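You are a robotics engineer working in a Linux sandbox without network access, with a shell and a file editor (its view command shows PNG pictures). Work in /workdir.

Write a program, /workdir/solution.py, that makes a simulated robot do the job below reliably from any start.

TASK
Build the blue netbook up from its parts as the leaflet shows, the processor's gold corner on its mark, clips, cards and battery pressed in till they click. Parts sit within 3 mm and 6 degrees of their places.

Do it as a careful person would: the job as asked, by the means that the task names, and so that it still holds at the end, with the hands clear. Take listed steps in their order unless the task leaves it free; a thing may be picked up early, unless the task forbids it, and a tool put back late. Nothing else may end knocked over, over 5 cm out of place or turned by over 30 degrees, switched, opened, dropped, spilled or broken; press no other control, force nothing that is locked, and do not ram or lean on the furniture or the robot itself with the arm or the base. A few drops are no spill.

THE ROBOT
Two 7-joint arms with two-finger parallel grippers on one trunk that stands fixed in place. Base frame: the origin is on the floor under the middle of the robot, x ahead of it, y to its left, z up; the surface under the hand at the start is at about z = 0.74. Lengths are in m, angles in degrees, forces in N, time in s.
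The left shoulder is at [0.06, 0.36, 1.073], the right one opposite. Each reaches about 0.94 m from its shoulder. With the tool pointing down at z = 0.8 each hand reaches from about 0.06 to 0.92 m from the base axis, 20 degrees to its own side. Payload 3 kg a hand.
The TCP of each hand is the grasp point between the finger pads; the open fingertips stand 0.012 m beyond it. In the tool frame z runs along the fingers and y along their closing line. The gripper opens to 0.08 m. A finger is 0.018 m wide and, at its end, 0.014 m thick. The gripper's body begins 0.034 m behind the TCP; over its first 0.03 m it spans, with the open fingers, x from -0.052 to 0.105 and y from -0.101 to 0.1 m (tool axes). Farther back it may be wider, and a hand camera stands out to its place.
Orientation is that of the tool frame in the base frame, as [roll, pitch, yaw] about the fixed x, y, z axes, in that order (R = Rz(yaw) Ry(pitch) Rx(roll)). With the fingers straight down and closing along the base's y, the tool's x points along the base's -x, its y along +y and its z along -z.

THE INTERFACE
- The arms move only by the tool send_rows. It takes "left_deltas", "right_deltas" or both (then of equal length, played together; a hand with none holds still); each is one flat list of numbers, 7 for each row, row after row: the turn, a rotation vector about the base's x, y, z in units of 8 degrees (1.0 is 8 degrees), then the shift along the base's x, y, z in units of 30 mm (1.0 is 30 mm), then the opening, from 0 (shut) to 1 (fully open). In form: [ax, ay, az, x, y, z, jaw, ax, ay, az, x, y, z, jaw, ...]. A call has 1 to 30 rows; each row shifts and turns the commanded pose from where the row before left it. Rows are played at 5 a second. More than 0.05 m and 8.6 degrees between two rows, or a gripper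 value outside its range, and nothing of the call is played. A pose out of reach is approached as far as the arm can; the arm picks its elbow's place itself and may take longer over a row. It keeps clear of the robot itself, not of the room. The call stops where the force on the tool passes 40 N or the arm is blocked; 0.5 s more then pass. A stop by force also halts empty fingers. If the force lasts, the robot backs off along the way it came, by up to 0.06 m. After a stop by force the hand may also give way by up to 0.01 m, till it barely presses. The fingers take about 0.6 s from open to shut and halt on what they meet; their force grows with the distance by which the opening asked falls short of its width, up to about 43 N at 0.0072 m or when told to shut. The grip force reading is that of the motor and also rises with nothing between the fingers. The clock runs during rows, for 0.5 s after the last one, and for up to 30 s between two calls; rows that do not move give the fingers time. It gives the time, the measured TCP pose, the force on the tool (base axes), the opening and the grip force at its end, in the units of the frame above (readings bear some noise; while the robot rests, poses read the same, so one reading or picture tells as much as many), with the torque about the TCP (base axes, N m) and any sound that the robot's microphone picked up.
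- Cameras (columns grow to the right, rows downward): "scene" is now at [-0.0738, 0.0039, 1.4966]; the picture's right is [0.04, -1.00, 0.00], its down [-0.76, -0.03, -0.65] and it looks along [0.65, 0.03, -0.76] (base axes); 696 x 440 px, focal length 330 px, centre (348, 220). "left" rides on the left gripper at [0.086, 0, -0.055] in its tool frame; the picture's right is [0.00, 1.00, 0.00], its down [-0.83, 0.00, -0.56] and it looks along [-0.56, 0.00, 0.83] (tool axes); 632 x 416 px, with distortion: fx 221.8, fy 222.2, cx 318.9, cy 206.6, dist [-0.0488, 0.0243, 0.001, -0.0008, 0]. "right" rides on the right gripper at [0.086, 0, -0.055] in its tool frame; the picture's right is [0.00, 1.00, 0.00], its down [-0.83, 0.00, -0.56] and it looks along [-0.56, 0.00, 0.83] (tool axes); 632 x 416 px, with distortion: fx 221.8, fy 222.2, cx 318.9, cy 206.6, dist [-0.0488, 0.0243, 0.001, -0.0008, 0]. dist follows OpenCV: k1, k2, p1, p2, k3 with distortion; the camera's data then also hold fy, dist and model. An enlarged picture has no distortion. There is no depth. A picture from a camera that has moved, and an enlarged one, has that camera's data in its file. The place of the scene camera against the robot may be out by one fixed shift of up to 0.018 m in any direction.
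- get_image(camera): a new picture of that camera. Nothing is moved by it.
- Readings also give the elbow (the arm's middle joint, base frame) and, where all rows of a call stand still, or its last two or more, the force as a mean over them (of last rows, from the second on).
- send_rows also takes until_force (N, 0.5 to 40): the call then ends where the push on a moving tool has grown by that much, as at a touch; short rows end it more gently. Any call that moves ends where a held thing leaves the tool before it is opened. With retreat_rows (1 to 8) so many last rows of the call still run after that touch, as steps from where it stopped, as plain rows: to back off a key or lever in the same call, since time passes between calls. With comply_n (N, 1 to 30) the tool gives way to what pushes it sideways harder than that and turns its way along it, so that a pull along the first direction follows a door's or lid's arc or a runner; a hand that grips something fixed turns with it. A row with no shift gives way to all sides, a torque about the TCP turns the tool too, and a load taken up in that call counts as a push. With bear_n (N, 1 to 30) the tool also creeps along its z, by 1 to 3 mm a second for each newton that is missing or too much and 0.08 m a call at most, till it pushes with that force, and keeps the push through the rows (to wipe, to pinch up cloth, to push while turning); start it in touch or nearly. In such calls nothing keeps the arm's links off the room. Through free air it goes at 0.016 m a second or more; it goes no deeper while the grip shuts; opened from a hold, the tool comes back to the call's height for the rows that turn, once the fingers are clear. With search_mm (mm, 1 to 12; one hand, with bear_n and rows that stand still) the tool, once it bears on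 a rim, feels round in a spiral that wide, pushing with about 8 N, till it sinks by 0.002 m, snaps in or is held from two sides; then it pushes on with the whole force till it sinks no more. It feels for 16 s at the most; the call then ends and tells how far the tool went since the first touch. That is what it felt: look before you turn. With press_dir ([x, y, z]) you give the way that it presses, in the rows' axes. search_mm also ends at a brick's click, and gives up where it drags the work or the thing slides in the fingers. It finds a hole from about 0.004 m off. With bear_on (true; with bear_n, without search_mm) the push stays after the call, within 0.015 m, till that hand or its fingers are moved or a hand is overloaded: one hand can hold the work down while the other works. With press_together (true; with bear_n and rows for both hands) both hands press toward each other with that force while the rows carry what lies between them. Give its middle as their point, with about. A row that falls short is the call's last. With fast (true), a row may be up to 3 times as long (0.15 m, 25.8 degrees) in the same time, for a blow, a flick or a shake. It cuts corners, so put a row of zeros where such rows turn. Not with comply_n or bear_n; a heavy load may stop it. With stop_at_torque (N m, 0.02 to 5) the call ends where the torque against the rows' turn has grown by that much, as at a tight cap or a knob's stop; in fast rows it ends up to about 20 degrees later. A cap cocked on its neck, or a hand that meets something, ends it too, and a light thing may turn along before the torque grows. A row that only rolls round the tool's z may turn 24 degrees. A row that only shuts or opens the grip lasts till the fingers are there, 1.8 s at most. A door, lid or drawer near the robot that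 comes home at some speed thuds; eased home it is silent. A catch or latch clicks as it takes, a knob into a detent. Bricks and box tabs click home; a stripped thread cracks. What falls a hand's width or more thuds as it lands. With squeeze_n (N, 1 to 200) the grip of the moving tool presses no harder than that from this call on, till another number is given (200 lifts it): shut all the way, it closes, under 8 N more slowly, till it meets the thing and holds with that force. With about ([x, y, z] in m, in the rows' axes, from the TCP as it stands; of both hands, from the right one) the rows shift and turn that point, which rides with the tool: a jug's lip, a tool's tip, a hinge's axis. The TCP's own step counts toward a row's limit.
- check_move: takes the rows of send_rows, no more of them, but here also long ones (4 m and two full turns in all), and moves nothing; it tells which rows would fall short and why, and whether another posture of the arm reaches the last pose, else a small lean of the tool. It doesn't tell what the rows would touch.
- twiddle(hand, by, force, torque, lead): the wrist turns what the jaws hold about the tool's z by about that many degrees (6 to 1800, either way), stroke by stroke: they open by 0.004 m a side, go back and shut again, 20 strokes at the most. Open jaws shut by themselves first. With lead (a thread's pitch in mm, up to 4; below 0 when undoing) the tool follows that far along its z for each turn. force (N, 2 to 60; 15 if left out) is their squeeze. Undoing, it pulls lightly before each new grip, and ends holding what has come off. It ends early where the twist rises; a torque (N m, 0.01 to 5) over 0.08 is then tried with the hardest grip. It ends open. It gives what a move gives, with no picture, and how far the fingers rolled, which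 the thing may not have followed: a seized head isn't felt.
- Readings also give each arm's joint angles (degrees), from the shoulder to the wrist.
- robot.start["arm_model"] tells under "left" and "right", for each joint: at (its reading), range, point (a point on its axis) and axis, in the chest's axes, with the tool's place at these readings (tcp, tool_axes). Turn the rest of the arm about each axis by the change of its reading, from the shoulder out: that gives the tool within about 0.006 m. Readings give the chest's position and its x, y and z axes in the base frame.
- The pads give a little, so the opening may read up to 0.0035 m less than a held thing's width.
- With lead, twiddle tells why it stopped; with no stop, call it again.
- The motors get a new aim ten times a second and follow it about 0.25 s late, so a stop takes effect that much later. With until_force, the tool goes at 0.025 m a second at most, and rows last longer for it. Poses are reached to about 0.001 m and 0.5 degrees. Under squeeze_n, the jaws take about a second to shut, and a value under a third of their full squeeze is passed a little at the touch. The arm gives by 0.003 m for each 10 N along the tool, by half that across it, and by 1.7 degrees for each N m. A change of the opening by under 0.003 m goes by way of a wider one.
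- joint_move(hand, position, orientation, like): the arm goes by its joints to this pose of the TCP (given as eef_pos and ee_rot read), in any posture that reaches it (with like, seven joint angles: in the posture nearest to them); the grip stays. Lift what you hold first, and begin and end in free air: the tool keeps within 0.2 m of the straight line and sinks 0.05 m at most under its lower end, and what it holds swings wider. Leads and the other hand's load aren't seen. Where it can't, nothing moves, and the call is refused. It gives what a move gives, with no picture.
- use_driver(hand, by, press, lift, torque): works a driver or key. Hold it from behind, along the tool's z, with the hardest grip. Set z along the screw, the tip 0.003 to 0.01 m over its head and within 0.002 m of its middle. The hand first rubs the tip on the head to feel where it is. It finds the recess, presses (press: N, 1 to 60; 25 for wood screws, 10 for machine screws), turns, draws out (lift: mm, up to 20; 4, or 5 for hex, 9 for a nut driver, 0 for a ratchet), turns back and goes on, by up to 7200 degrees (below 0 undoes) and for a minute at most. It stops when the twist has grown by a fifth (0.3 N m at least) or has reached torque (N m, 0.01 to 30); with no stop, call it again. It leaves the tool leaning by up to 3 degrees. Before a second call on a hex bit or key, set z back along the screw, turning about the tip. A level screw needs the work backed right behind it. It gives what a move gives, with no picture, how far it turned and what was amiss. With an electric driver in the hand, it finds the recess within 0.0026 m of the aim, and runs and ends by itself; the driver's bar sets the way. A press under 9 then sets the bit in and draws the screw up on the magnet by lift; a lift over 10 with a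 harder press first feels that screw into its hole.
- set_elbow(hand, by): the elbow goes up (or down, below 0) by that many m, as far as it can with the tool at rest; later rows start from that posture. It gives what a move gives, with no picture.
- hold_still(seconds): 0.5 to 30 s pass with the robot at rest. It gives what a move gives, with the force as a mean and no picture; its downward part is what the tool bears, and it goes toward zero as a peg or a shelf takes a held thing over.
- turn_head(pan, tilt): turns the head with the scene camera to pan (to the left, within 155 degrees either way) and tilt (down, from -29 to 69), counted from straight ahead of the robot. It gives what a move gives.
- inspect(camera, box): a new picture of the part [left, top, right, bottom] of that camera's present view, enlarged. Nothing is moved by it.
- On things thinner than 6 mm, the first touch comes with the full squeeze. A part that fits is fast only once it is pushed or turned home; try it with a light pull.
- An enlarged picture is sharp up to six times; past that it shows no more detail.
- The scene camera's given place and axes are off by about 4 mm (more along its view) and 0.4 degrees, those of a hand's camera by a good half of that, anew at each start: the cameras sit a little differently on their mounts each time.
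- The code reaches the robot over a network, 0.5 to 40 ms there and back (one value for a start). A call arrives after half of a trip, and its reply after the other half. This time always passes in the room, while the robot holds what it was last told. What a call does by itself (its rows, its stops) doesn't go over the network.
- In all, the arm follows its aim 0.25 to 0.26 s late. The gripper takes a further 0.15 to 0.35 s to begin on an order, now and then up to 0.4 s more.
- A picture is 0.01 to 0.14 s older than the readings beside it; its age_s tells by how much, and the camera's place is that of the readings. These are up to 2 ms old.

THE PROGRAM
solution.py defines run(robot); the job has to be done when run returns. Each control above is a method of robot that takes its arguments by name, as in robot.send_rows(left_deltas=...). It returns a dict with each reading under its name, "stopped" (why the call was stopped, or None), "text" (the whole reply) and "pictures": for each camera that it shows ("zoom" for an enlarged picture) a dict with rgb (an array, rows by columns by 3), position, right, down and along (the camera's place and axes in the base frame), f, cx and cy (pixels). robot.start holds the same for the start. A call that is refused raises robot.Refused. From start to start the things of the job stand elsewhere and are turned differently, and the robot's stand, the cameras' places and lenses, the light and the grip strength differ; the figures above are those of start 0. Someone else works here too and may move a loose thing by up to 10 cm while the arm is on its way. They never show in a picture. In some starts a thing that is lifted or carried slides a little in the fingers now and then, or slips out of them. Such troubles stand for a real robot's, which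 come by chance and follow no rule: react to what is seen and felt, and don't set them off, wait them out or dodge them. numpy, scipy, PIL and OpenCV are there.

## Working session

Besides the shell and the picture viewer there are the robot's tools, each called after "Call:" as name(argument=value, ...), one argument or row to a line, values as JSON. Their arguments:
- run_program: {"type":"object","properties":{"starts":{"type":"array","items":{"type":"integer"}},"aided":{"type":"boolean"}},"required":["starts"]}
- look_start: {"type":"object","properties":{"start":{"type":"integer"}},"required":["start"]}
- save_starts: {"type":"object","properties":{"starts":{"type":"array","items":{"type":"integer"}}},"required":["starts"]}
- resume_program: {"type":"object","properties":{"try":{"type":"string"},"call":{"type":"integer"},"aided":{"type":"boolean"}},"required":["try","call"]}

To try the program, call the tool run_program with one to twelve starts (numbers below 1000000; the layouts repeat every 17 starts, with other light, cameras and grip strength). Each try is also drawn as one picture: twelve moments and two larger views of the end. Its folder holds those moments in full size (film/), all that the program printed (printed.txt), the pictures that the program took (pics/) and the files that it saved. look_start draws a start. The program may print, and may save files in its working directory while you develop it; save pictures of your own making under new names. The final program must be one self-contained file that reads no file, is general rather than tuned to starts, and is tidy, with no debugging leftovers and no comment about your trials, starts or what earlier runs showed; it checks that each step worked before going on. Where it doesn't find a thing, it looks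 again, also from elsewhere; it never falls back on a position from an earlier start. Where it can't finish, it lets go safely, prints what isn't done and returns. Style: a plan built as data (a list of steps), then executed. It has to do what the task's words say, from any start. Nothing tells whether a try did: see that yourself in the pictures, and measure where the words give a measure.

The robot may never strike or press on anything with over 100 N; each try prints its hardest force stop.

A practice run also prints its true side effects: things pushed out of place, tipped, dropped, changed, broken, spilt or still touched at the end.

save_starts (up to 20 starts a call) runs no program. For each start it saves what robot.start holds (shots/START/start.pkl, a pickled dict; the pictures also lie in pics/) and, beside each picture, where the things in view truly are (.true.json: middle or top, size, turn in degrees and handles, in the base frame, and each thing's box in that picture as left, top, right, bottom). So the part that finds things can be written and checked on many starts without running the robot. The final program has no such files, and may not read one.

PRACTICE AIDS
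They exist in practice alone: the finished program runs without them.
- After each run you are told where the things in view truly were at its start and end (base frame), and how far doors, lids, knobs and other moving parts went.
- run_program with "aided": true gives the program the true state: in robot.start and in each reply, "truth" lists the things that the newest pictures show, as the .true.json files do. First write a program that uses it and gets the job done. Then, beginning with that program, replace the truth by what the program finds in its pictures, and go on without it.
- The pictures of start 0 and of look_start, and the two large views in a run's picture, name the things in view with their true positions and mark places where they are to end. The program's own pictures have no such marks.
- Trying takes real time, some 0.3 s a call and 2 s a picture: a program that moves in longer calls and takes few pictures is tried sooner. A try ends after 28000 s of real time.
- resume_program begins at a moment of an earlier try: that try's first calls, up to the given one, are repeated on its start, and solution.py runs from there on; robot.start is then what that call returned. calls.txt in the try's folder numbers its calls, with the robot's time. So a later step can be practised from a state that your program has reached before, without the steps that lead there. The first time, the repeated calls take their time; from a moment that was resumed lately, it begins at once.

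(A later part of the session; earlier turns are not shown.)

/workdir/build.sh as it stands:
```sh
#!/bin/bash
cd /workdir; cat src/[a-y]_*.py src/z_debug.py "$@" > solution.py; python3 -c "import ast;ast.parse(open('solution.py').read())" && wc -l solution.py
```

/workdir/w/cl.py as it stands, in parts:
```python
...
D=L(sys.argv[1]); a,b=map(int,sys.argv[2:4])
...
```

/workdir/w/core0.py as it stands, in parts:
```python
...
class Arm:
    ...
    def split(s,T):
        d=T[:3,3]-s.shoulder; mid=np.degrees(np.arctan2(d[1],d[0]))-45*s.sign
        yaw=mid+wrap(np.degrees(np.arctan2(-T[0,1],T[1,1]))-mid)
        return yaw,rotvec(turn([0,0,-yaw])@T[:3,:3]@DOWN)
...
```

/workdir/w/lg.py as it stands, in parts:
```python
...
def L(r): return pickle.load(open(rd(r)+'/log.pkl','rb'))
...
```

```bash
cd /workdir && cat src/e_bench.py
```

```text
# ---------------------------------------------------------------- the bench

FIXED = 0.02
STANDPOINTS = ((0, 0), (40, 110), (-30, -120), (-70, 30))


@dataclass(eq=False)
class Thing:
    """A part or the chassis.

    merit: how well it showed when it was found. astray: its place is only a guess.
    failed: how often each grip on it has come to nothing.
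    """
    name: str
    pose: np.ndarray
    built_in: bool = False
    merit: float = 0
    astray: bool = False
    failed: Counter = field(default_factory=Counter)

    @property
    def shape(self):
        return SHAPES[self.name]

    @property
    def middle(self):
        return apply(self.pose, self.shape.middle)

    def corners(self, margin=0):
        low, high = self.shape.low - [margin, margin, 0], self.shape.high + [margin, margin, 0]
        return apply(self.pose, list(product(*zip(low, high))))

    def near(self, point, margin):
        """The corners of as much of it as lies near a point."""
        local, centre = apply(inv(self.pose), self.corners(margin)), apply(inv(self.pose), point)
        return apply(self.pose, np.clip(local, centre - 75, centre + 75))

    def covers(self, points, margin=0):
        local = apply(inv(self.pose), points)[..., :2]
        return ((local > self.shape.low[:2] - margin) & (local < self.shape.high[:2] + margin)).all(-1)


def doubt(name, shift, rise, tilt, yaw):
    """The spread of a part's pose; a round part's yaw is of no account."""
    return np.array([shift, shift, rise, tilt, tilt, FIXED if KINDS[name].turns == ROUND else yaw])


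def recognise(name, shape, pose, views, spread, others=()):
    """Fit a part in each of the turns in which it looks much the same, and keep the best."""
    about, twins = at(*shape.middle), KINDS[name].twins
    fits = [fit(shape, pose @ about @ at(yaw=360 * k / twins) @ inv(about), views, spread, others)
            for k in range(twins)]
    return max(fits, key=itemgetter(1))


def detect(name, shape, views, centre, half, count, backdrop=()):
    """The likeliest finds of a sort of part, the best first. With a backdrop, it may lie anyhow on that."""
    kind, scale = KINDS[name], float(np.clip(shape.radius / 18, 1.5, 5))
    yaws = [0] if kind.turns == ROUND else np.arange(0, 360 / kind.turns, 12 if shape.radius < 50 else 5)
    spread = doubt(name, scale + 1, 1, FIXED, 5 if shape.radius < 50 else 2.5)
    if name in ('main board', 'heat sink'):
        spread[2:5] = 4, 4, 2
    if backdrop:
        spread = doubt(name, scale + 2, 7, min(12, 500 / shape.radius), spread[5])
    for view in views:
        view.backdrop = backdrop
    found = []
    for rest in (0, 11, 22) if backdrop else (kind.rest,):
        for pose, score in candidates(shape, views, TABLE + rest, centre, half, scale, yaws, count):
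            middle = apply(pose, shape.middle)
            showing = [view for view in views if view.holds(view.project(middle))]
            showing.sort(key=lambda view: view.pixel_size(middle) + 0.003 * norm(view.project(middle) - [316, 207]))
            if showing:
                pose, share = recognise(name, shape, pose, showing[:2], spread)
                if backdrop and share > 0.25:
                    pose, share = max((pose, share), fit(shape, pose, showing[:2], spread), key=itemgetter(1))
                if share > 0.4:
                    found.append(Thing(name, pose, merit=score + share))
    return sorted(found, key=attrgetter('merit'), reverse=True)


class Bench:
    """What lies on the table, and how to get about over it and look at it.

    cloud: points on whatever else stands there. marks: the places that aren't bare.
    hull: the room that a hand is given in free air; it grows if the hand meets something.
    """

    def __init__(self, robot):
        self.sounds = []
        self.arms = [Arm(robot, side, self.sounds) for side in ('left', 'right')]
        self.active, self.chassis, self.things, self.mistaken = self.arms[0], None, [], []
        self.cloud, self.marks, self.standpoints = np.zeros((0, 3)), np.zeros((0, 3)), cycle(STANDPOINTS)
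        self.hull = np.array(HAND_BODY) + [-5, 5, 5, 0]

    def bodies(self, but=None):
        return [(thing.shape, thing.pose) for thing in self.things if thing is not but]

    def obstacles(self, but=None, over=0):
        points = [apply(pose, shape.surface) for shape, pose in self.bodies(but)]
        return np.vstack([self.cloud[self.cloud[:, 2] > TABLE + over], *points])

    def park(self, arm):
        if not arm.parked:
            if arm.pose[2, 3] < 920 or arm.pose[0, 3] > 620:
                self.cross(arm, at(520, 260 * arm.sign, 930))
            arm.swing(at(330, 500 * arm.sign, 990))
            arm.parked = True

    def travel(self, arm, goal):
        """Bring a hand to a pose, with the other arm out of its way."""
        self.park(self.arms[arm is self.arms[0]])
        if arm.parked:
            arm.swing(at(520, 260 * arm.sign, 930))
        self.active, arm.parked = arm, False
        self.cross(arm, goal)

    def cross(self, arm, goal):
        """Go up, across and down to a pose, by the lowest way that is clear."""
        boxes, level = [*self.hull, (-15, 15, max(arm.opening, arm.width) / 2 + 25, -15)], TABLE + 45
        if arm.load:
            low, high = (f(apply(inv(arm.pose), arm.load.corners(8)), 0) for f in (np.min, np.max))
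            boxes.append((low[0], high[0], max(-low[1], high[1]), low[2] - 10))
            level += max(0, arm.pose[2, 3] - arm.load.corners()[:, 2].min())
        points, best = self.obstacles(arm.load)[::3], (np.inf, None, None)
        for lift in range(0, 200, 25):
            ends = [raised(pose, max(0, level + lift - pose[2, 3])) for pose in (arm.pose, goal)]
            for stops in (ends, [ends[0], at(-100) @ ends[0], at(-100) @ ends[1], ends[1]]):
                path = [pose for a, b in zip(stops, stops[1:]) for pose in arm.line(a, b, 30 if arm.load else 45)]
                if stops is ends or all(np.isfinite(arm.strain(pose)) for pose in stops[1:-1]):
                    worst = max(0, *(intrusion(pose, boxes, points) for pose in path))
                    if worst + lift / 20 < best[0]:
                        best = worst + lift / 20, ends[0], path
            if best[0] <= (lift + 25) / 20:
                break
        _, above, path = best
        legs = [arm.line(arm.pose, above, 25)] if above[2, 3] > arm.pose[2, 3] + 2 else []
        legs += [path] + ([arm.line(path[-1], goal, 20)] if path[-1][2, 3] > goal[2, 3] + 2 else [])
        for leg in legs:
            if arm.send(leg):
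                self.hull += [-8, 8, 8, 0]
                arm.move(at(-60, 0, 30) @ arm.pose, 15)
                raise Setback('the hand met something on its way')
            arm.square()
            if arm.misses(leg[-1]) and (arm.move(leg[-1], 10) or arm.misses(leg[-1])):
                raise Setback("the hand doesn't get there")

    def arm_for(self, thing):
        """The arm to look at a thing with."""
        busy = self.active.load or thing.middle[1] * self.active.sign > -100
        return self.active if busy else self.arms[self.active is self.arms[0]]

    def hides(self, eye, point):
        """Whether something tall stands between an eye and a point."""
        line, tall = np.linspace(point, eye, 30), self.cloud[self.cloud[:, 2] > point[2] + 25]
        return ((norm(tall[:, None, :2] - line[:, :2], axis=2) < 8) & (tall[:, 2:] > line[:, 2])).any(1).sum() > 3

    def standpoints_round(self, arm, point, distance, slant):
        """Two poses from which the camera sees a point from either side."""
        points, here = self.obstacles(arm.load), np.clip(arm.roll(arm.pose) - 45 * arm.sign, -60, 60)
        angles = (55, slant, 0), (35, 35, 0), (35, 35, -20), (22, 45, -30)
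        for choosy, farther, centre, (yaw, lean, pitch) in product(
                (True, False), (1, 1.25, 1.6), (here, 0, 60, -60, 120, -120), angles):
            poses = [arm.facing(point, distance * farther, centre + side * yaw, lean, pitch) for side in (-1, 1)]
            if all(np.isfinite(arm.strain(pose)) and intrusion(pose, self.hull, points) < -10
                   and not (choosy and self.hides((pose @ arm.camera)[:3, 3], point)) for pose in poses):
                return sorted(poses, key=lambda pose: abs(arm.roll(pose) - arm.roll(arm.pose)))
        raise Setback('there is no good view of the part')

    def overlook(self, arm, shift):
        """Pictures of one side of the table: pairs of whole ones, and enlarged ones."""
        pairs, details = [], []
        arm.opening = 0
        for x, pitch in ((450, 14), (640, 3)):
            self.travel(arm, arm.stance((x + shift[0], (230 + shift[1]) * arm.sign, 1100), 0, pitch))
            first = arm.picture()
            details += [arm.picture(box=(left, 40, left + 320, 250)) for left in (20, 296)]
            arm.move(at(35, -35 * arm.sign) @ arm.pose)
            pairs.append((first, arm.picture()))
        return pairs, details

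    def skyline(self, arm):
        """The upper parts of the tall things at the back of one side of the table."""
        self.travel(arm, arm.stance((540, 280 * arm.sign, 1100), 0, -45))
        first = arm.picture()
        arm.move(at(0, -50 * arm.sign) @ arm.pose)
        points = relief(first, arm.picture(), (1150, 280 * arm.sign, 900), (-1, 0, 0))
        return points[points[:, 2] > TABLE + 70]

    def tune(self, arm, pairs, details):
        """Take the table's colour for the camera's white balance, and the chassis for how it is mounted."""
        pixels = pairs[0][0].project(level_grid(range(330, 800, 10), range(-400, 400, 10), TABLE))
        balance = GROUND / np.median(pairs[0][0].sample(pixels)[pairs[0][0].holds(pixels)], 0)
        arm.gain, views = arm.gain * balance, [*details, *pairs[0], *pairs[1]]
        for view in views:
            view.rgb *= balance
        found = detect('chassis', SHAPES['chassis'], details, (600, 0), (260, 300), 4)
        if not found:
            raise Setback("the chassis isn't seen")
        chassis, shots = found[0], [pair[0] for pair in pairs]
        for yaw, distance, slant, pitch in ((60, 240, 22, 0), (-30, 260, 25, 20), (-120, 240, 22, 0), (0, 150, 38, 0)):
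            self.travel(arm, arm.facing(chassis.middle, distance, yaw * arm.sign, slant, pitch))
            shots.append(arm.picture(chassis.corners(5)))
        arm.mount, chassis.pose, miss = calibrate(shots, raised(chassis.pose, TABLE - chassis.pose[2, 3]))
        note('tuned', arm.side, miss, six(arm.mount), six(chassis.pose))
        if miss > 1:
            raise Setback("the camera couldn't be set against the chassis")
        for view in views:
            view.pose = view.given @ arm.mount
        return Thing('chassis', chassis.pose, built_in=True)

    def survey(self, lost=None):
        """Find the loose parts and what else stands on the table, each time from other standpoints.

        lost: a sort of part that may lie anyhow, and on anything.
        """
        if self.chassis:
            self.find_chassis()
        pairs, views, cloud, shift, chassis = [], [], [], next(self.standpoints), self.chassis
        for arm in self.arms:
            wide, details = self.overlook(arm, shift)
            chassis = self.chassis or self.tune(arm, wide, details)
            cloud += [self.skyline(arm), *(relief(a, b, (*a.pose[:2, 3] + [250, 0], TABLE), (0, 0, 1)) for a, b in wide)]
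            pairs, views = pairs + wide, views + details
        found = [thing for thing in self.things if not thing.built_in]
        self.chassis, self.things = chassis, [thing for thing in self.things if thing.built_in] or [chassis]
        wanted = Counter(step.part for step in PLAN) - Counter(thing.name for thing in self.things)
        for name, count in wanted.items():
            found += detect(name, SHAPES[name], views, (640, 0), (330, 540), count + 3,
                            self.bodies() if name == lost else ())
        for thing in sorted(found, key=lambda thing: 0.6 * self.among(thing, self.mistaken) - thing.merit):
            if wanted[thing.name] and not self.among(thing, self.things):
                wanted[thing.name] -= 1
                self.things.append(thing)
                note('  seen', thing.name, thing.merit, six(thing.pose).round())
        cloud, marks = np.vstack(cloud), clutter([view for pair in pairs for view in pair])
        cloud = cloud[cloud[:, 2] > TABLE + 18]
        for thing in self.things:
            cloud = cloud[~thing.covers(cloud, 10) | (cloud[:, 2] > TABLE + 60)]
            marks = marks if KINDS[thing.name].rest else marks[~thing.covers(marks, 14)]
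        cells, counts = np.unique(np.rint(cloud / 5), axis=0, return_counts=True)
        self.cloud, self.marks = cells[counts > 2] * 5, marks

    @staticmethod
    def among(thing, others):
        """Whether a find is one of those things over again."""
        return any(norm((thing.middle - other.middle)[:2]) < (12 if other.name == thing.name else 8)
                   and (other.name == thing.name or not other.built_in) for other in others)

    def seek(self, thing, shape):
        """Look round the place where a thing was. Returns its pose, or None."""
        arm, views, centre = self.arm_for(thing), [], thing.middle
        for pose in self.standpoints_round(arm, centre, 270 + shape.radius / 2, 16):
            self.travel(arm, pose)
            views.append(arm.picture(centre + np.array(list(product((-1, 1), (-1, 1), [0]))) * (110 + shape.radius)))
        others = [other for other in self.things if other is not thing]
        for found in detect(thing.name, shape, views, centre[:2], (135, 135), 3,
                            () if thing is self.chassis else self.bodies(thing)):
            note('  seek', thing.name, found.merit, six(found.pose).round())
            if not self.among(found, others):
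                return found.pose
        return None

    def shift_chassis(self, pose):
        shift = pose @ inv(self.chassis.pose)
        for thing in self.things:
            if thing.built_in:
                thing.pose = shift @ thing.pose

    def find_chassis(self):
        """Find the chassis anew, with what is in it by now."""
        inside = [(inv(self.chassis.pose) @ thing.pose, thing.shape) for thing in self.things if thing.built_in]
        pose = self.seek(self.chassis, Shape([(apply(place, top), apply(place, bottom), colour)
                                              for place, shape in inside for top, bottom, colour in shape.solids]))
        if pose is None:
            raise Setback("the chassis isn't seen")
        self.shift_chassis(at(*pose[:2, 3], TABLE, yaw_of(pose)))

    def follow(self, base, views):
        """Bring the place of the chassis up to date, and then that of a base in it. Returns whether it is seen."""
        before = base.pose
        pose, share = fit(self.chassis.shape, self.chassis.pose, views, doubt('chassis', 2.5, FIXED, FIXED, 0.8),
                          self.bodies(self.chassis))
        if share > 0.45:
            self.shift_chassis(pose)
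            if base is not self.chassis:
                base.pose = fit(base.shape, base.pose, views, doubt(base.name, 0.3, FIXED, FIXED, 0.15),
                                self.bodies(base))[0]
        note('  follow', share, six(inv(before) @ base.pose)[[0, 1, 5]])
        return share > 0.45

    def examine(self, thing, base):
        """Measure a part from two sides, and look round if it isn't where it was. Returns the views."""
        for _ in range(3):
            pose = self.seek(thing, thing.shape) if thing.astray else thing.pose
            if pose is None:
                break
            thing.pose, thing.astray = pose, False
            arm, views, wide = self.arm_for(thing), [], []
            inside = self.chassis.covers(thing.middle)
            for pose in self.standpoints_round(arm, thing.middle, 150 + 0.7 * thing.shape.radius, 26):
                self.travel(arm, pose)
                views.append(arm.picture(thing.corners(15)))
                wide += [arm.picture(self.chassis.corners())] if inside else []
            if inside and not self.follow(base, views + wide):
                before = self.chassis.pose
                self.find_chassis()
                thing.pose = self.chassis.pose @ inv(before) @ thing.pose
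                continue
            spread = doubt(thing.name, 2.5, 2, min(5, 200 / thing.shape.radius), min(4, 200 / thing.shape.radius))
            pose, share = recognise(thing.name, thing.shape, thing.pose, views, spread, self.bodies(thing))
            note(' examine', thing.name, arm.side, share, six(pose) - [0, 0, TABLE, 0, 0, 0], tilt_of(pose))
            if share > 0.5:
                thing.pose = pose
                return views
            thing.astray = True
        self.things.remove(thing)
        self.mistaken.append(thing)
        raise Setback(f"the {thing.name} isn't where it was")
```

```bash
cd /workdir && cat src/f_ways.py; cat w/inject.py; cat w/snd.py w/st.py
```

```text
# ---------------------------------------------------------------- choosing a way

@dataclass
class Hold:
    """How an arm takes hold of a part.

    hand: the hand's pose on the part. lift: how much higher than that the fingers have to stay.
    """
    cost: float
    arm: Arm
    grip: tuple
    hand: np.ndarray
    lift: float


@dataclass
class Move:
    """A part's way to a goal: the holds at its beginning and at its end."""
    pick: Hold
    place: Hold

    @property
    def cost(self):
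        return self.pick.cost + self.place.cost


def leaning(pitch):
    """A hand that leans about its closing line, with its lowest edge where its tips would be."""
    if not pitch:
        return np.eye(4)
    return rigid((0, 0, 0.9), turn([0, pitch, 0])) @ at(0.9 / np.sin(np.radians(pitch)) - 9 * np.sign(pitch))


def best_move(picks, places):
    return min((Move(picks[key], places[key]) for key in picks if key in places), key=attrgetter('cost'), default=None)


class Planner(Bench):
    """Finds the holds and ways that the arms can manage among the things on the table."""

    def judge(self, thing, pose):
        """A function that tells, for a hand near that pose, its strain and how far its fingers are in the way."""
        wide, close = (points[norm(points[:, :2] - pose[:2, 3], axis=1) < reach] for points, reach in
                       ((self.obstacles(thing), 230), (self.obstacles(thing, 35), 130)))
        wide = np.unique(np.ceil(wide / [6, 6, 3]) - [0.5, 0.5, 0], axis=0) * [6, 6, 3]

        def rate(arm, hand, opening):
            strain = arm.strain(hand)
            squeeze = intrusion(hand, HAND_BODY, wide) if np.isfinite(strain) else np.inf
            if squeeze > 4:
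                return np.inf, np.inf
            return (strain + max(0, squeeze + 2) + (tilt_of(hand) / 16) ** 2,
                    max(0, intrusion(hand, finger_boxes(opening), close)))

        return rate

    def holds(self, thing, pose, grips, turns, gap, leeway):
        """The holds that can be reached on a part at a pose; of those that differ by a turn of the part, the best."""
        rate, holds = self.judge(thing, pose), {}
        spins = [at(yaw=360 * k / turns) for k in range(turns)]
        for (rank, grip), pitch, flip in product(enumerate(grips), (0, 8, -8, 15, -15, 22, -22, 30, -30, 37, -37),
                                                 (0, 180) if turns == 1 else (0,)):
            hand = at(*grip[:3], grip[3] + flip) @ leaning(pitch)
            for arm, spin in product(self.arms, spins):
                strain, lift = rate(arm, pose @ spin @ hand, grip[4] + gap)
                cost = strain + lift + (rank + abs(pitch) / 20) / 2 + 0.4 * arm.parked
                key = arm, rank, pitch, flip
                if lift <= leeway(grip) and (key not in holds or cost < holds[key].cost):
                    holds[key] = Hold(cost, arm, grip, spin @ hand, lift)
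        return holds

    def picks(self, thing, pose):
        kind = KINDS[thing.name]
        holds = self.holds(thing, pose, kind.grips, kind.turns, 8, lambda grip: max(0.3, kind.top[2] - grip[2] - 2.5))
        for hold in holds.values():
            hold.cost += 2 * thing.failed[hold.grip] + 2 * thing.failed[hold.grip, hold.arm]
        return holds

    def places(self, thing, pose):
        kind = KINDS[thing.name]
        return self.holds(thing, pose, kind.grips, kind.turns, 2.6, lambda grip: 7.5)

    def touch(self, thing, goal):
        """The best way to keep the shut fingertips on a part from where it is to a goal, at its middle if possible."""
        rate, (x, y, _) = self.judge(thing, goal), (thing.shape.high - thing.shape.low) * 0.36
        for offsets in ([(0, 0)], [(x, 0), (-x, 0), (0, y), (0, -y)]):
            holds = []
            for point in (at(*offset) @ at(*KINDS[thing.name].top) for offset in offsets):
                for hold in self.holds(thing, thing.pose @ point, [(0, 0, 0, 0, 0)], ROUND, 0, lambda grip: 1).values():
                    hold.hand = point @ hold.hand
                    hold.cost += sum(rate(hold.arm, goal @ hold.hand, 0))
                    holds += [hold] if np.isfinite(hold.cost) else []
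            if holds:
                return min(holds, key=attrgetter('cost'))
        return None

    def spots(self, thing, near):
        """Poses at which a part could lie on bare table, the nearest to a point first."""
        others = [other for other in self.things if other is not thing]
        points = np.vstack([self.marks, self.obstacles(thing)[::3]])
        shape, taken = thing.shape, []
        for x, y in sorted(product(range(370, 760, 20), range(-400, 401, 20)), key=lambda p: norm(p - near[:2])):
            if any(norm(np.subtract(p, (x, y))) < 50 for p in taken) or any(o.covers((x, y, 0), 20) for o in others):
                continue
            for yaw in [0] if KINDS[thing.name].turns == ROUND else range(0, 360, 30):
                pose = at(x, y, TABLE - shape.low[2], yaw) @ at(*-shape.middle[:2])
                if not Thing(thing.name, pose).covers(points, 24).any():
                    taken.append((x, y))
                    yield pose

    def relay(self, thing, picks, places, near):
        """A move to a spot on the table from where the part can go on, as (cost of both, move, spot)."""
        best = np.inf, None, None
        for count, spot in enumerate(islice(self.spots(thing, near), 100)):
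            first = best_move(picks, self.places(thing, spot))
            second = first and best_move(self.picks(thing, spot), places)
            if second and first.cost + second.cost < best[0]:
                best = first.cost + second.cost, first, spot
            if best[1] and count > 20:
                break
        return best

    def drag(self, thing):
        """Where to slide a part so that it can be gripped there, as (touch, goal), or None."""
        points = self.obstacles(thing, 35)
        points = np.vstack([self.marks[:0 if thing.pose[2, 3] > TABLE + 5 else None],
                            points[points[:, 2] > thing.corners()[:, 2].min() + 1]])
        points, options = points[~thing.covers(points, 14)], []
        for heading in range(0, 360, 30):
            way = [at(*turn([0, 0, heading])[:, 0] * distance) @ thing.pose for distance in range(20, 180, 20)]
            way = list(takewhile(lambda pose: not Thing(thing.name, pose).covers(points, 3).any(), way))
            for count, (nearly, goal) in enumerate(zip(way, way[1:])):
                if self.picks(thing, nearly):
                    cost = min((hold.cost for hold in self.picks(thing, goal).values()), default=np.inf)
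                    options.append((cost + count / 2, goal))
                    if cost < 1:
                        break
        for _, goal in sorted(options, key=lambda option: option[0])[:8]:
            hold = self.touch(thing, goal)
            if hold:
                return hold, goal
        return None

    def hindrance(self, thing):
        """A loose part without which the thing could be gripped or slid, or None."""
        loose = [other for other in self.things if other is not thing and not other.built_in]
        for other in sorted(loose, key=lambda other: norm(other.corners()[:, :2] - thing.middle[:2], axis=1).min())[:3]:
            self.things.remove(other)
            helps = self.picks(thing, thing.pose) or self.drag(thing)
            self.things.append(other)
            if helps:
                return other
        return None
# DEV: let go of a carried part now and then
_rng = np.random.default_rng(int(time.time() * 1000) % 100000); DROP_RATE = 0.25
_send = Arm.send
def _dropping(self, path, **options):
    if self.load and not options and len(path) > 4 and sys._getframe(1).f_code.co_name == 'cross' and norm((path[-1] - self.pose)[:2, 3]) > 60 and _rng.random() < DROP_RATE:
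        k = int(len(path) * _rng.uniform(0.3, 1) ** 0.6); load, self.load = self.load, None
        tools = [p @ inv(FINGERTIPS) for p in (self.pose, *path[:k + 1])]
        rows = [[*turn_of(b[:3, :3] @ a[:3, :3].T) / 8, *(b - a)[:3, 3] / 30, 0] for a, b in zip(tools, tools[1:])]
        for r in rows[-3:]: r[6] = min(1, (self.width + 8) / 80)
        for first in range(0, len(rows), 30): self.read(self.robot.send_rows(**{self.side + '_deltas': np.round(rows[first:first + 30], 6).ravel().tolist()}))
        note('INJECT', load.name, self.pose[:3, 3].round()); self.load = load; self.opening = 0
        _send(self, [self.pose]); return _send(self, [self.pose] * 3)
    return _send(self, path, **options)
Arm.send = _dropping
from lg import *
import collections,re
for r in sorted(sum((glob.glob(f'/workdir/runs/{a}_start*') for a in sys.argv[1:]),[])):
    r=r.split('/')[-1]; D=L(r); N=[l.split() for l in open(rd(r)+'/notes.txt') if re.match(r' *\d+ +\d+ STEP',l)]; o=[]
    for i,l in enumerate(D['log']):
        h=l['reply'].get('heard')
        if h: o.append(([n for n in N if int(n[0])<=i][-1][3][:4]+':'+re.sub(r'[^a-z ]','',h).strip()[-14:]).replace(' ','_'))
    print(r,' '.join(o))
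import sys,re,glob,numpy as np,collections
np.set_printoptions(suppress=True,precision=1,linewidth=200)
S=collections.defaultdict(lambda:collections.defaultdict(list))
def nums(l): return [float(x) for x in re.findall(r'-?\d+\.?\d*(?:e-?\d+)?',l)][2:]
for r in sys.argv[2:]:
  for f in sorted(glob.glob(f'/workdir/runs/{r}_start*/notes.txt')):
    for l in open(f):
        w=l.split()
        if len(w)<3: continue
        if w[2]=='STEP': part=' '.join(w[3:]).split(' (')[0]
        elif w[2] in sys.argv[1].split(','): S[w[2]][part].append(nums(l))
for k in S:
    print('==',k)
    for p,v in S[k].items():
        v=np.array([x for x in v if len(x)==len(v[0])]); print('%-9s n=%2d'%(p[:9],len(v)),'med',np.median(v,0),'min',v.min(0),'max',v.max(0)) if k not in('examine','follow','close') else print('%-9s'%p[:9],' '.join('%d'%(100*x) for x in np.sort(v[:,0])[:12]),'med %.2f'%np.median(v[:,0]))
```

```bash
cd /workdir && cp -r src old/src4 && ./build.sh && python3 - <<'E'
import importlib.util,time
t=time.time()
s=importlib.util.spec_from_file_location('s','solution.py'); m=importlib.util.module_from_spec(s); import sys; sys.modules['s']=m; s.loader.exec_module(m); print(time.time()-t)
E
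python3 -m pyflakes solution.py 2>&1 | head
```

```text
1542 solution.py
1.2000226974487305
python3.13: No module named pyflakes
```

Call:
run_program(
  starts=[30,32,20,24,23,27],
)

```text
start 30: the program ran to its end; ended at 1323 s after 941 calls; force stops 0; side effects: none; picture: runs/021_start30/film.png
truly, at the start (base frame, m): blue netbook chassis middle [0.636, -0.001, 0.753], turned -92.0 degrees; green main board middle [0.802, -0.013, 0.758], turned -85.0 degrees; netbook processor middle [0.717, -0.213, 0.753], turned -95.0 degrees; blower fan middle [0.731, 0.285, 0.745], turned -118.0 degrees; blower fan middle [0.71, 0.195, 0.745], turned -113.0 degrees; copper heat sink middle [0.538, 0.275, 0.747], turned 126.0 degrees; purple usb board middle [0.707, -0.329, 0.755], turned -95.0 degrees; yellow clock cell middle [0.712, -0.271, 0.753], turned -95.0 degrees; grey netbook speaker middle [0.452, -0.078, 0.745], turned -180.0 degrees; grey netbook speaker middle [0.839, -0.275, 0.745], turned -149.0 degrees; red retaining clip middle [0.479, -0.19, 0.743], turned 106.0 degrees; red retaining clip middle [0.462, -0.118, 0.743], turned 148.0 degrees; blue memory module middle [0.603, -0.214, 0.753], turned -95.0 degrees; blue memory module middle [0.594, -0.308, 0.753], turned -95.0 degrees; black storage card middle [0.66, -0.216, 0.753], turned -95.0 degrees; red wireless card middle [0.652, -0.306, 0.753], turned -95.0 degrees
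truly, at the end (base frame, m): blue netbook chassis middle [0.641, -0.001, 0.753], turned -91.0 degrees; green main board middle [0.632, -0.001, 0.758], turned -91.0 degrees; netbook processor middle [0.632, 0.0, 0.757], turned -91.0 degrees; blower fan middle [0.687, -0.042, 0.755], turned -91.0 degrees; blower fan middle [0.689, 0.037, 0.755], turned -92.0 degrees; copper heat sink middle [0.672, -0.001, 0.757], turned -91.0 degrees; purple usb board middle [0.708, 0.1, 0.76], turned -91.0 degrees; yellow clock cell middle [0.678, 0.1, 0.76], turned -11.0 degrees; grey netbook speaker middle [0.578, 0.105, 0.755], turned -91.0 degrees; grey netbook speaker middle [0.573, -0.104, 0.755], turned -91.0 degrees; red retaining clip middle [0.631, -0.027, 0.764], turned 79.0 degrees; red retaining clip middle [0.632, 0.025, 0.764], turned -109.0 degrees; blue memory module middle [0.639, 0.069, 0.758], turned -92.0 degrees; blue memory module middle [0.636, -0.071, 0.758], turned -91.0 degrees; black storage card middle [0.705, -0.104, 0.762], turned -91.0 degrees; red wireless card middle [0.674, -0.103, 0.762], turned -91.0 degrees
Setback: the fan has moved.
Setback: the clock cell slipped out of the fingers.
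Setback: the speaker slipped out of the fingers.
All the parts are in.
real 2238 cpu 344 calls 941

start 32: the program ran to its end; ended at 1325 s after 907 calls; force stops 0; side effects: none; picture: runs/021_start32/film.png
truly, at the start (base frame, m): blue netbook chassis middle [0.566, -0.047, 0.753], turned 27.0 degrees; green main board middle [0.8, 0.136, 0.758], turned -88.0 degrees; netbook processor middle [0.659, -0.261, 0.753], turned -74.0 degrees; blower fan middle [0.777, 0.3, 0.745], turned 6.0 degrees; blower fan middle [0.718, 0.189, 0.745], turned -75.0 degrees; copper heat sink middle [0.599, 0.248, 0.745], turned 0.0 degrees; purple usb board middle [0.692, -0.372, 0.755], turned -74.0 degrees; yellow clock cell middle [0.675, -0.317, 0.753], turned -74.0 degrees; grey netbook speaker middle [0.774, -0.356, 0.745], turned 86.0 degrees; grey netbook speaker middle [0.825, -0.254, 0.745], turned 84.0 degrees; red retaining clip middle [0.84, -0.3, 0.743], turned -178.0 degrees; red retaining clip middle [0.782, -0.243, 0.743], turned -28.0 degrees; blue memory module middle [0.553, -0.304, 0.753], turned -74.0 degrees; blue memory module middle [0.579, -0.394, 0.753], turned -74.0 degrees; black storage card middle [0.607, -0.285, 0.753], turned -74.0 degrees; red wireless card middle [0.632, -0.371, 0.753], turned -74.0 degrees
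truly, at the end (base frame, m): blue netbook chassis middle [0.557, -0.043, 0.753], turned 28.0 degrees; green main board middle [0.561, -0.051, 0.758], turned 28.0 degrees; netbook processor middle [0.561, -0.051, 0.757], turned 28.0 degrees; blower fan middle [0.571, 0.017, 0.755], turned 28.0 degrees; blower fan middle [0.5, -0.02, 0.755], turned 28.0 degrees; copper heat sink middle [0.542, -0.016, 0.757], turned 28.0 degrees; purple usb board middle [0.436, -0.035, 0.76], turned 28.0 degrees; yellow clock cell middle [0.451, -0.061, 0.76], turned -42.0 degrees; grey netbook speaker middle [0.681, -0.052, 0.755], turned 28.0 degrees; grey netbook speaker middle [0.495, -0.151, 0.755], turned 28.0 degrees; red retaining clip middle [0.584, -0.039, 0.764], turned -164.0 degrees; red retaining clip middle [0.538, -0.064, 0.764], turned -1.0 degrees; blue memory module middle [0.497, -0.079, 0.758], turned 28.0 degrees; blue memory module middle [0.62, -0.013, 0.758], turned 28.0 degrees; black storage card middle [0.615, 0.062, 0.762], turned 28.0 degrees; red wireless card middle [0.63, 0.035, 0.762], turned 28.0 degrees
Setback: the speaker has moved.
Setback: the battery isn't where it was.
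All the parts are in.
real 2171 cpu 338 calls 907

start 20: the program ran to its end; ended at 1266 s after 888 calls; force stops 0; side effects: none; picture: runs/021_start20/film.png
truly, at the start (base frame, m): blue netbook chassis middle [0.539, 0.035, 0.753], turned 159.0 degrees; green main board middle [0.767, -0.089, 0.755], turned -101.0 degrees; netbook processor middle [0.69, -0.144, 0.753], turned -89.0 degrees; blower fan middle [0.734, 0.39, 0.745], turned 95.0 degrees; blower fan middle [0.736, 0.236, 0.745], turned -70.0 degrees; copper heat sink middle [0.558, 0.277, 0.75], turned -106.0 degrees; purple usb board middle [0.693, -0.26, 0.755], turned -89.0 degrees; yellow clock cell middle [0.692, -0.202, 0.753], turned -89.0 degrees; grey netbook speaker middle [0.815, -0.27, 0.745], turned -138.0 degrees; grey netbook speaker middle [0.827, -0.342, 0.745], turned -86.0 degrees; red retaining clip middle [0.435, -0.23, 0.743], turned -103.0 degrees; red retaining clip middle [0.85, -0.186, 0.743], turned -179.0 degrees; blue memory module middle [0.576, -0.158, 0.753], turned -89.0 degrees; blue memory module middle [0.579, -0.252, 0.753], turned -89.0 degrees; black storage card middle [0.633, -0.154, 0.753], turned -89.0 degrees; red wireless card middle [0.636, -0.244, 0.753], turned -89.0 degrees
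truly, at the end (base frame, m): blue netbook chassis middle [0.543, 0.034, 0.753], turned 158.0 degrees; green main board middle [0.547, 0.043, 0.758], turned 158.0 degrees; netbook processor middle [0.547, 0.044, 0.757], turned 158.0 degrees; blower fan middle [0.489, 0.005, 0.755], turned 158.0 degrees; blower fan middle [0.563, -0.024, 0.755], turned 158.0 degrees; copper heat sink middle [0.532, 0.007, 0.757], turned 158.0 degrees; purple usb board middle [0.616, -0.064, 0.76], turned 158.0 degrees; yellow clock cell middle [0.626, -0.036, 0.76], turned -67.0 degrees; grey netbook speaker middle [0.666, 0.056, 0.755], turned -22.0 degrees; grey netbook speaker middle [0.471, 0.134, 0.755], turned -22.0 degrees; red retaining clip middle [0.571, 0.034, 0.764], turned -124.0 degrees; red retaining clip middle [0.523, 0.053, 0.764], turned -111.0 degrees; blue memory module middle [0.61, 0.012, 0.758], turned 158.0 degrees; blue memory module middle [0.48, 0.064, 0.758], turned 158.0 degrees; black storage card middle [0.425, 0.01, 0.762], turned 158.0 degrees; red wireless card middle [0.437, 0.039, 0.762], turned 158.0 degrees
Setback: the main board slipped out of the fingers.
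Setback: the hand met something on its way.
Setback: the heat sink slipped out of the fingers.
Setback: the heat sink slipped out of the fingers.
All the parts are in.
real 2117 cpu 318 calls 888

start 24: the program ran to its end; ended at 1305 s after 896 calls; force stops 0; side effects: none; picture: runs/021_start24/film.png
truly, at the start (base frame, m): blue netbook chassis middle [0.564, 0.014, 0.753], turned -88.0 degrees; green main board middle [0.761, 0.011, 0.758], turned -85.0 degrees; netbook processor middle [0.657, -0.17, 0.753], turned -90.0 degrees; blower fan middle [0.663, 0.34, 0.745], turned 22.0 degrees; blower fan middle [0.662, 0.259, 0.745], turned -77.0 degrees; copper heat sink middle [0.518, 0.288, 0.75], turned -25.0 degrees; purple usb board middle [0.656, -0.286, 0.755], turned -90.0 degrees; yellow clock cell middle [0.657, -0.228, 0.753], turned -90.0 degrees; grey netbook speaker middle [0.746, -0.357, 0.745], turned 163.0 degrees; grey netbook speaker middle [0.873, -0.247, 0.745], turned -116.0 degrees; red retaining clip middle [0.72, -0.312, 0.743], turned 154.0 degrees; red retaining clip middle [0.728, -0.161, 0.743], turned -52.0 degrees; blue memory module middle [0.543, -0.181, 0.753], turned -90.0 degrees; blue memory module middle [0.542, -0.275, 0.753], turned -90.0 degrees; black storage card middle [0.6, -0.178, 0.753], turned -90.0 degrees; red wireless card middle [0.599, -0.268, 0.753], turned -90.0 degrees
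truly, at the end (base frame, m): blue netbook chassis middle [0.563, 0.016, 0.753], turned -88.0 degrees; green main board middle [0.553, 0.015, 0.758], turned -88.0 degrees; netbook processor middle [0.553, 0.015, 0.757], turned -88.0 degrees; blower fan middle [0.611, -0.023, 0.755], turned -88.0 degrees; blower fan middle [0.609, 0.057, 0.755], turned -88.0 degrees; copper heat sink middle [0.593, 0.016, 0.757], turned -88.0 degrees; purple usb board middle [0.624, 0.121, 0.76], turned -88.0 degrees; yellow clock cell middle [0.594, 0.118, 0.76], turned -130.0 degrees; grey netbook speaker middle [0.494, 0.119, 0.755], turned 92.0 degrees; grey netbook speaker middle [0.501, -0.091, 0.755], turned -88.0 degrees; red retaining clip middle [0.554, -0.011, 0.764], turned -10.0 degrees; red retaining clip middle [0.552, 0.041, 0.764], turned 39.0 degrees; blue memory module middle [0.557, 0.085, 0.758], turned -88.0 degrees; blue memory module middle [0.561, -0.055, 0.758], turned -88.0 degrees; black storage card middle [0.632, -0.083, 0.762], turned -88.0 degrees; red wireless card middle [0.601, -0.084, 0.762], turned -88.0 degrees
Setback: the heat sink slipped out of the fingers.
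All the parts are in.
real 2128 cpu 335 calls 896

start 23: the program ran to its end; ended at 1253 s after 837 calls; force stops 0; side effects: none; picture: runs/021_start23/film.png
truly, at the start (base frame, m): blue netbook chassis middle [0.553, 0.061, 0.753], turned 1.0 degrees; green main board middle [0.475, -0.111, 0.747], turned 179.0 degrees; netbook processor middle [0.607, -0.196, 0.753], turned -88.0 degrees; blower fan middle [0.676, 0.308, 0.745], turned -111.0 degrees; blower fan middle [0.666, 0.209, 0.745], turned -76.0 degrees; copper heat sink middle [0.501, 0.278, 0.746], turned 80.0 degrees; purple usb board middle [0.61, -0.312, 0.755], turned -88.0 degrees; yellow clock cell middle [0.609, -0.254, 0.753], turned -88.0 degrees; grey netbook speaker middle [0.65, -0.103, 0.745], turned 96.0 degrees; grey netbook speaker middle [0.849, -0.338, 0.745], turned 99.0 degrees; red retaining clip middle [0.43, -0.251, 0.743], turned 12.0 degrees; red retaining clip middle [0.417, -0.165, 0.743], turned 104.0 degrees; blue memory module middle [0.494, -0.21, 0.753], turned -88.0 degrees; blue memory module middle [0.496, -0.304, 0.753], turned -88.0 degrees; black storage card middle [0.551, -0.205, 0.753], turned -88.0 degrees; red wireless card middle [0.553, -0.295, 0.753], turned -88.0 degrees
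truly, at the end (base frame, m): blue netbook chassis middle [0.55, 0.066, 0.753], turned 1.0 degrees; green main board middle [0.549, 0.056, 0.758], turned 1.0 degrees; netbook processor middle [0.55, 0.056, 0.757], turned 0.0 degrees; blower fan middle [0.589, 0.113, 0.755], turned 1.0 degrees; blower fan middle [0.509, 0.112, 0.755], turned 1.0 degrees; copper heat sink middle [0.549, 0.097, 0.757], turned 1.0 degrees; purple usb board middle [0.446, 0.128, 0.76], turned 1.0 degrees; yellow clock cell middle [0.447, 0.098, 0.76], turned 122.0 degrees; grey netbook speaker middle [0.446, -0.002, 0.755], turned 1.0 degrees; grey netbook speaker middle [0.656, 0.001, 0.755], turned -179.0 degrees; red retaining clip middle [0.575, 0.057, 0.764], turned -137.0 degrees; red retaining clip middle [0.523, 0.056, 0.764], turned -45.0 degrees; blue memory module middle [0.479, 0.061, 0.758], turned 0.0 degrees; blue memory module middle [0.619, 0.063, 0.758], turned 1.0 degrees; black storage card middle [0.65, 0.133, 0.762], turned 1.0 degrees; red wireless card middle [0.65, 0.102, 0.762], turned 0.0 degrees
All the parts are in.
real 2040 cpu 297 calls 837

start 27: the program ran to its end; ended at 1197 s after 869 calls; force stops 1, the hardest at 40 N; side effects: none; picture: runs/021_start27/film.png
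truly, at the start (base frame, m): blue netbook chassis middle [0.567, -0.09, 0.753], turned -7.0 degrees; green main board middle [0.862, -0.092, 0.758], turned -93.0 degrees; netbook processor middle [0.719, -0.281, 0.753], turned -86.0 degrees; blower fan middle [0.781, 0.208, 0.745], turned -102.0 degrees; blower fan middle [0.773, 0.091, 0.745], turned -87.0 degrees; copper heat sink middle [0.642, 0.182, 0.746], turned -97.0 degrees; purple usb board middle [0.726, -0.396, 0.755], turned -86.0 degrees; yellow clock cell middle [0.722, -0.338, 0.753], turned -86.0 degrees; grey netbook speaker middle [0.758, -0.077, 0.745], turned -172.0 degrees; grey netbook speaker middle [0.806, -0.394, 0.745], turned -143.0 degrees; red retaining clip middle [0.524, -0.393, 0.743], turned -104.0 degrees; red retaining clip middle [0.762, -0.142, 0.743], turned 101.0 degrees; blue memory module middle [0.606, -0.299, 0.753], turned -86.0 degrees; blue memory module middle [0.612, -0.393, 0.753], turned -86.0 degrees; black storage card middle [0.662, -0.292, 0.753], turned -86.0 degrees; red wireless card middle [0.668, -0.382, 0.753], turned -86.0 degrees
truly, at the end (base frame, m): blue netbook chassis middle [0.565, -0.085, 0.753], turned -7.0 degrees; green main board middle [0.564, -0.094, 0.758], turned -7.0 degrees; netbook processor middle [0.564, -0.094, 0.757], turned -7.0 degrees; blower fan middle [0.61, -0.043, 0.755], turned -7.0 degrees; blower fan middle [0.531, -0.034, 0.755], turned -7.0 degrees; copper heat sink middle [0.569, -0.054, 0.757], turned -7.0 degrees; purple usb board middle [0.471, -0.01, 0.76], turned -7.0 degrees; yellow clock cell middle [0.468, -0.039, 0.76], turned -166.0 degrees; grey netbook speaker middle [0.453, -0.138, 0.755], turned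 -7.0 degrees; grey netbook speaker middle [0.662, -0.163, 0.755], turned 173.0 degrees; red retaining clip middle [0.59, -0.097, 0.764], turned -36.0 degrees; red retaining clip middle [0.538, -0.091, 0.764], turned -66.0 degrees; blue memory module middle [0.495, -0.08, 0.758], turned -7.0 degrees; blue memory module middle [0.634, -0.097, 0.758], turned -7.0 degrees; black storage card middle [0.674, -0.031, 0.762], turned -7.0 degrees; red wireless card middle [0.67, -0.062, 0.762], turned -7.0 degrees
All the parts are in.
real 2061 cpu 290 calls 869
```

```bash
cd /workdir/w && python3 snd.py 021; python3 st.py seat 021; cat > stops.py <<'E'
from lg import *
for r in sorted(sum((glob.glob(f'/workdir/runs/{a}_start*') for a in sys.argv[1:]),[])):
    r=r.split('/')[-1]; D=L(r)
    for i,l in enumerate(D['log']):
        s=l['reply'].get('stopped')
        if s and 'until_force' not in l['args']: print(r,i,l['name'],s[:200],[k for k in l['args']])
        elif s and '40' in s: print(r,i,'UF',s[:200])
E
python3 stops.py 021; cat lg.py nt.sh cl.py
```

```text
021_start20 clip:snap clip:snap memo:snap memo:snap wire:snap stor:snap batt:snap
021_start23 clip:snap clip:snap memo:snap memo:snap wire:snap stor:snap batt:snap batt:pop batt:snap
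021_start24 heat:thud clip:snap clip:snap memo:snap memo:snap wire:snap stor:snap batt:snap
021_start27 clip:snap clip:snap memo:snap memo:snap wire:snap stor:snap batt:snap
021_start30 clip:snap clip:snap memo:snap memo:snap wire:snap stor:snap batt:snap
021_start32 clip:snap clip:snap memo:snap memo:snap wire:snap stor:snap batt:snap
== seat
main boar n= 6 med [ 0.1  0.   0.1 -0.1 -0.1 -0.1] min [-0.3 -0.5 -0.1 -0.8 -0.1 -0.2] max [0.5 0.4 0.7 0.8 0.1 0.1]
processor n= 6 med [ 0.1  0.1  0.  -0.2  0.3  0.1] min [-0.2 -0.2 -0.4 -0.5 -0.1 -0.1] max [ 0.3  0.4  0.2 -0.   1.   0.5]
fan       n=12 med [-0.3  0.  -0.3 -0.4  0.1 -0.1] min [-0.8 -0.3 -0.6 -1.  -0.2 -0.8] max [0.7 0.7 0.5 0.3 0.2 1. ]
heat sink n= 7 med [-0.1 -0.4 -0.   0.3 -0.1  0. ] min [-0.4 -1.3 -0.9 -0.3 -0.1 -0.4] max [0.5 0.2 1.  1.2 0.  0.8]
clip      n=12 med [-0.1  0.1  0.3 -0.2 -0.6  0. ] min [-0.7 -0.2 -0.  -2.6 -2.4  0. ] max [0.3 0.4 1.  2.4 4.3 0. ]
memory mo n=24 med [ 0.1  0.2  1.   1.   0.1 -0.1] min [-0.4 -0.2 -0.3 -0.4 -0.2 -0.3] max [0.5 0.6 2.3 3.3 0.3 0.2]
wireless  n=12 med [-0.   0.1  0.5 -0.  -0.1 -0. ] min [-0.5 -0.  -0.4 -0.7 -0.4 -0.5] max [0.4 0.3 1.7 0.6 0.5 0.1]
storage c n=12 med [-0.1  0.2  0.1  1.7  0.1 -0. ] min [-0.8 -2.1 -1.2 -2.1 -0.2 -0.5] max [0.3 0.6 1.9 3.7 0.8 0.2]
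clock cel n= 6 med [ 0.4 -0.2  0.   0.3 -0.1  0. ] min [-0.1 -0.8 -0.4 -1.9 -1.9  0. ] max [0.7 0.4 0.9 1.1 1.6 0. ]
USB board n= 6 med [ 0.2 -0.2 -0.2  0.3  0.  -0.2] min [-0.6 -0.6 -0.6 -1.  -0.2 -0.5] max [ 0.4  0.7 -0.1  1.   0.2  0.2]
speaker   n=12 med [ 0.3  0.2 -0.1 -0.1 -0.2  0. ] min [-0.5 -0.4 -0.6 -0.9 -0.4 -0.2] max [0.9 0.5 0.5 0.2 0.3 0.3]
battery   n=11 med [-0.4 -0.3  1.1  1.2  0.2 -0. ] min [-2.6 -0.9 -0.4 -0.8 -0.4 -0.3] max [0.6 0.3 3.4 3.8 3.  0.5]
021_start20 88 send_rows stopped in row 1 (right hand): the held thing left the tool; the commanded pose is now the measured one ['right_deltas']
021_start20 291 send_rows stopped in row 3 (left hand): the held thing left the tool; the commanded pose is now the measured one ['left_deltas']
021_start20 313 send_rows stopped in row 3 (left hand): the held thing left the tool; the commanded pose is now the measured one ['left_deltas']
021_start24 256 send_rows stopped in row 15 (left hand): the held thing left the tool; the commanded pose is now the measured one ['left_deltas']
021_start27 460 send_rows stopped in row 1 (right hand): the force on the tool passed its limit at 40 N (the readings are from after the stop); the commanded pose is now the measured one ['right_deltas']
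021_start27 656 send_rows stopped in row 3 (right hand): the held thing left the tool; the commanded pose is now the measured one ['right_deltas']
021_start30 687 send_rows stopped in row 10 (right hand): the held thing left the tool; the commanded pose is now the measured one ['right_deltas']
021_start30 819 send_rows stopped in row 3 (right hand): the held thing left the tool; the commanded pose is now the measured one ['right_deltas']
import pickle,sys,glob,numpy as np
np.set_printoptions(suppress=True,precision=2,linewidth=250)
def rd(r): return glob.glob(f'/workdir/runs/{r}')[0] if glob.glob(f'/workdir/runs/{r}') else glob.glob(f'/workdir/runs/{r.replace("_","_start")}')[0]
def L(r): return pickle.load(open(rd(r)+'/log.pkl','rb'))
def pics(r):
    D=L(r); F=sorted(glob.glob(rd(r)+'/pics/*_zoom.png'),key=lambda f:int(f.split('/')[-1].split('_')[0])); calls=[i+1 for i,l in enumerate(D['log']) if l['name']=='inspect']
    return D,dict(zip(calls,F))
#!/bin/bash
# nt.sh run first last
f=$(ls -d /workdir/runs/${1/_/_start})/notes.txt
awk -v a=$2 -v b=$3 '$1>=a && $1<=b' $f | tr -s ' ' | sed 's/\[ /[/g; s/ \]/]/g' | cut -d' ' -f2,4- | cut -c1-${4:-130}
# cl.py run first last : calls in brief
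from lg import *
D=L(sys.argv[1]); a,b=map(int,sys.argv[2:4])
for i in range(a,b+1):
    l=D['log'][i-1]; r=l['reply']
    if l['name']=='inspect': print(i,'pic'); continue
    s='left' if 'left_deltas' in l['args'] or l['args'].get('hand')=='left' else 'right'; d=np.reshape(l['args'].get(s+'_deltas',[0]*7),(-1,7))
    print(i,s[0],len(d),(d[:,3:6].sum(0)*30).round(),(d[:,:3].sum(0)*8).round(),'->',(np.array(r[s+'_eef_pos'])*1000).round(),np.round(r[s+'_ee_rot']),'w%.1f'%(r[s+'_width']*1000),'J',np.round(r[s+'_joint angles']) if len(sys.argv)>4 else '',(r['stopped'] or '')[:70],r.get('heard') or '', ' '.join(x for x in r['text'].split('\n') if 'short' in x or 'reach' in x)[:200])
```

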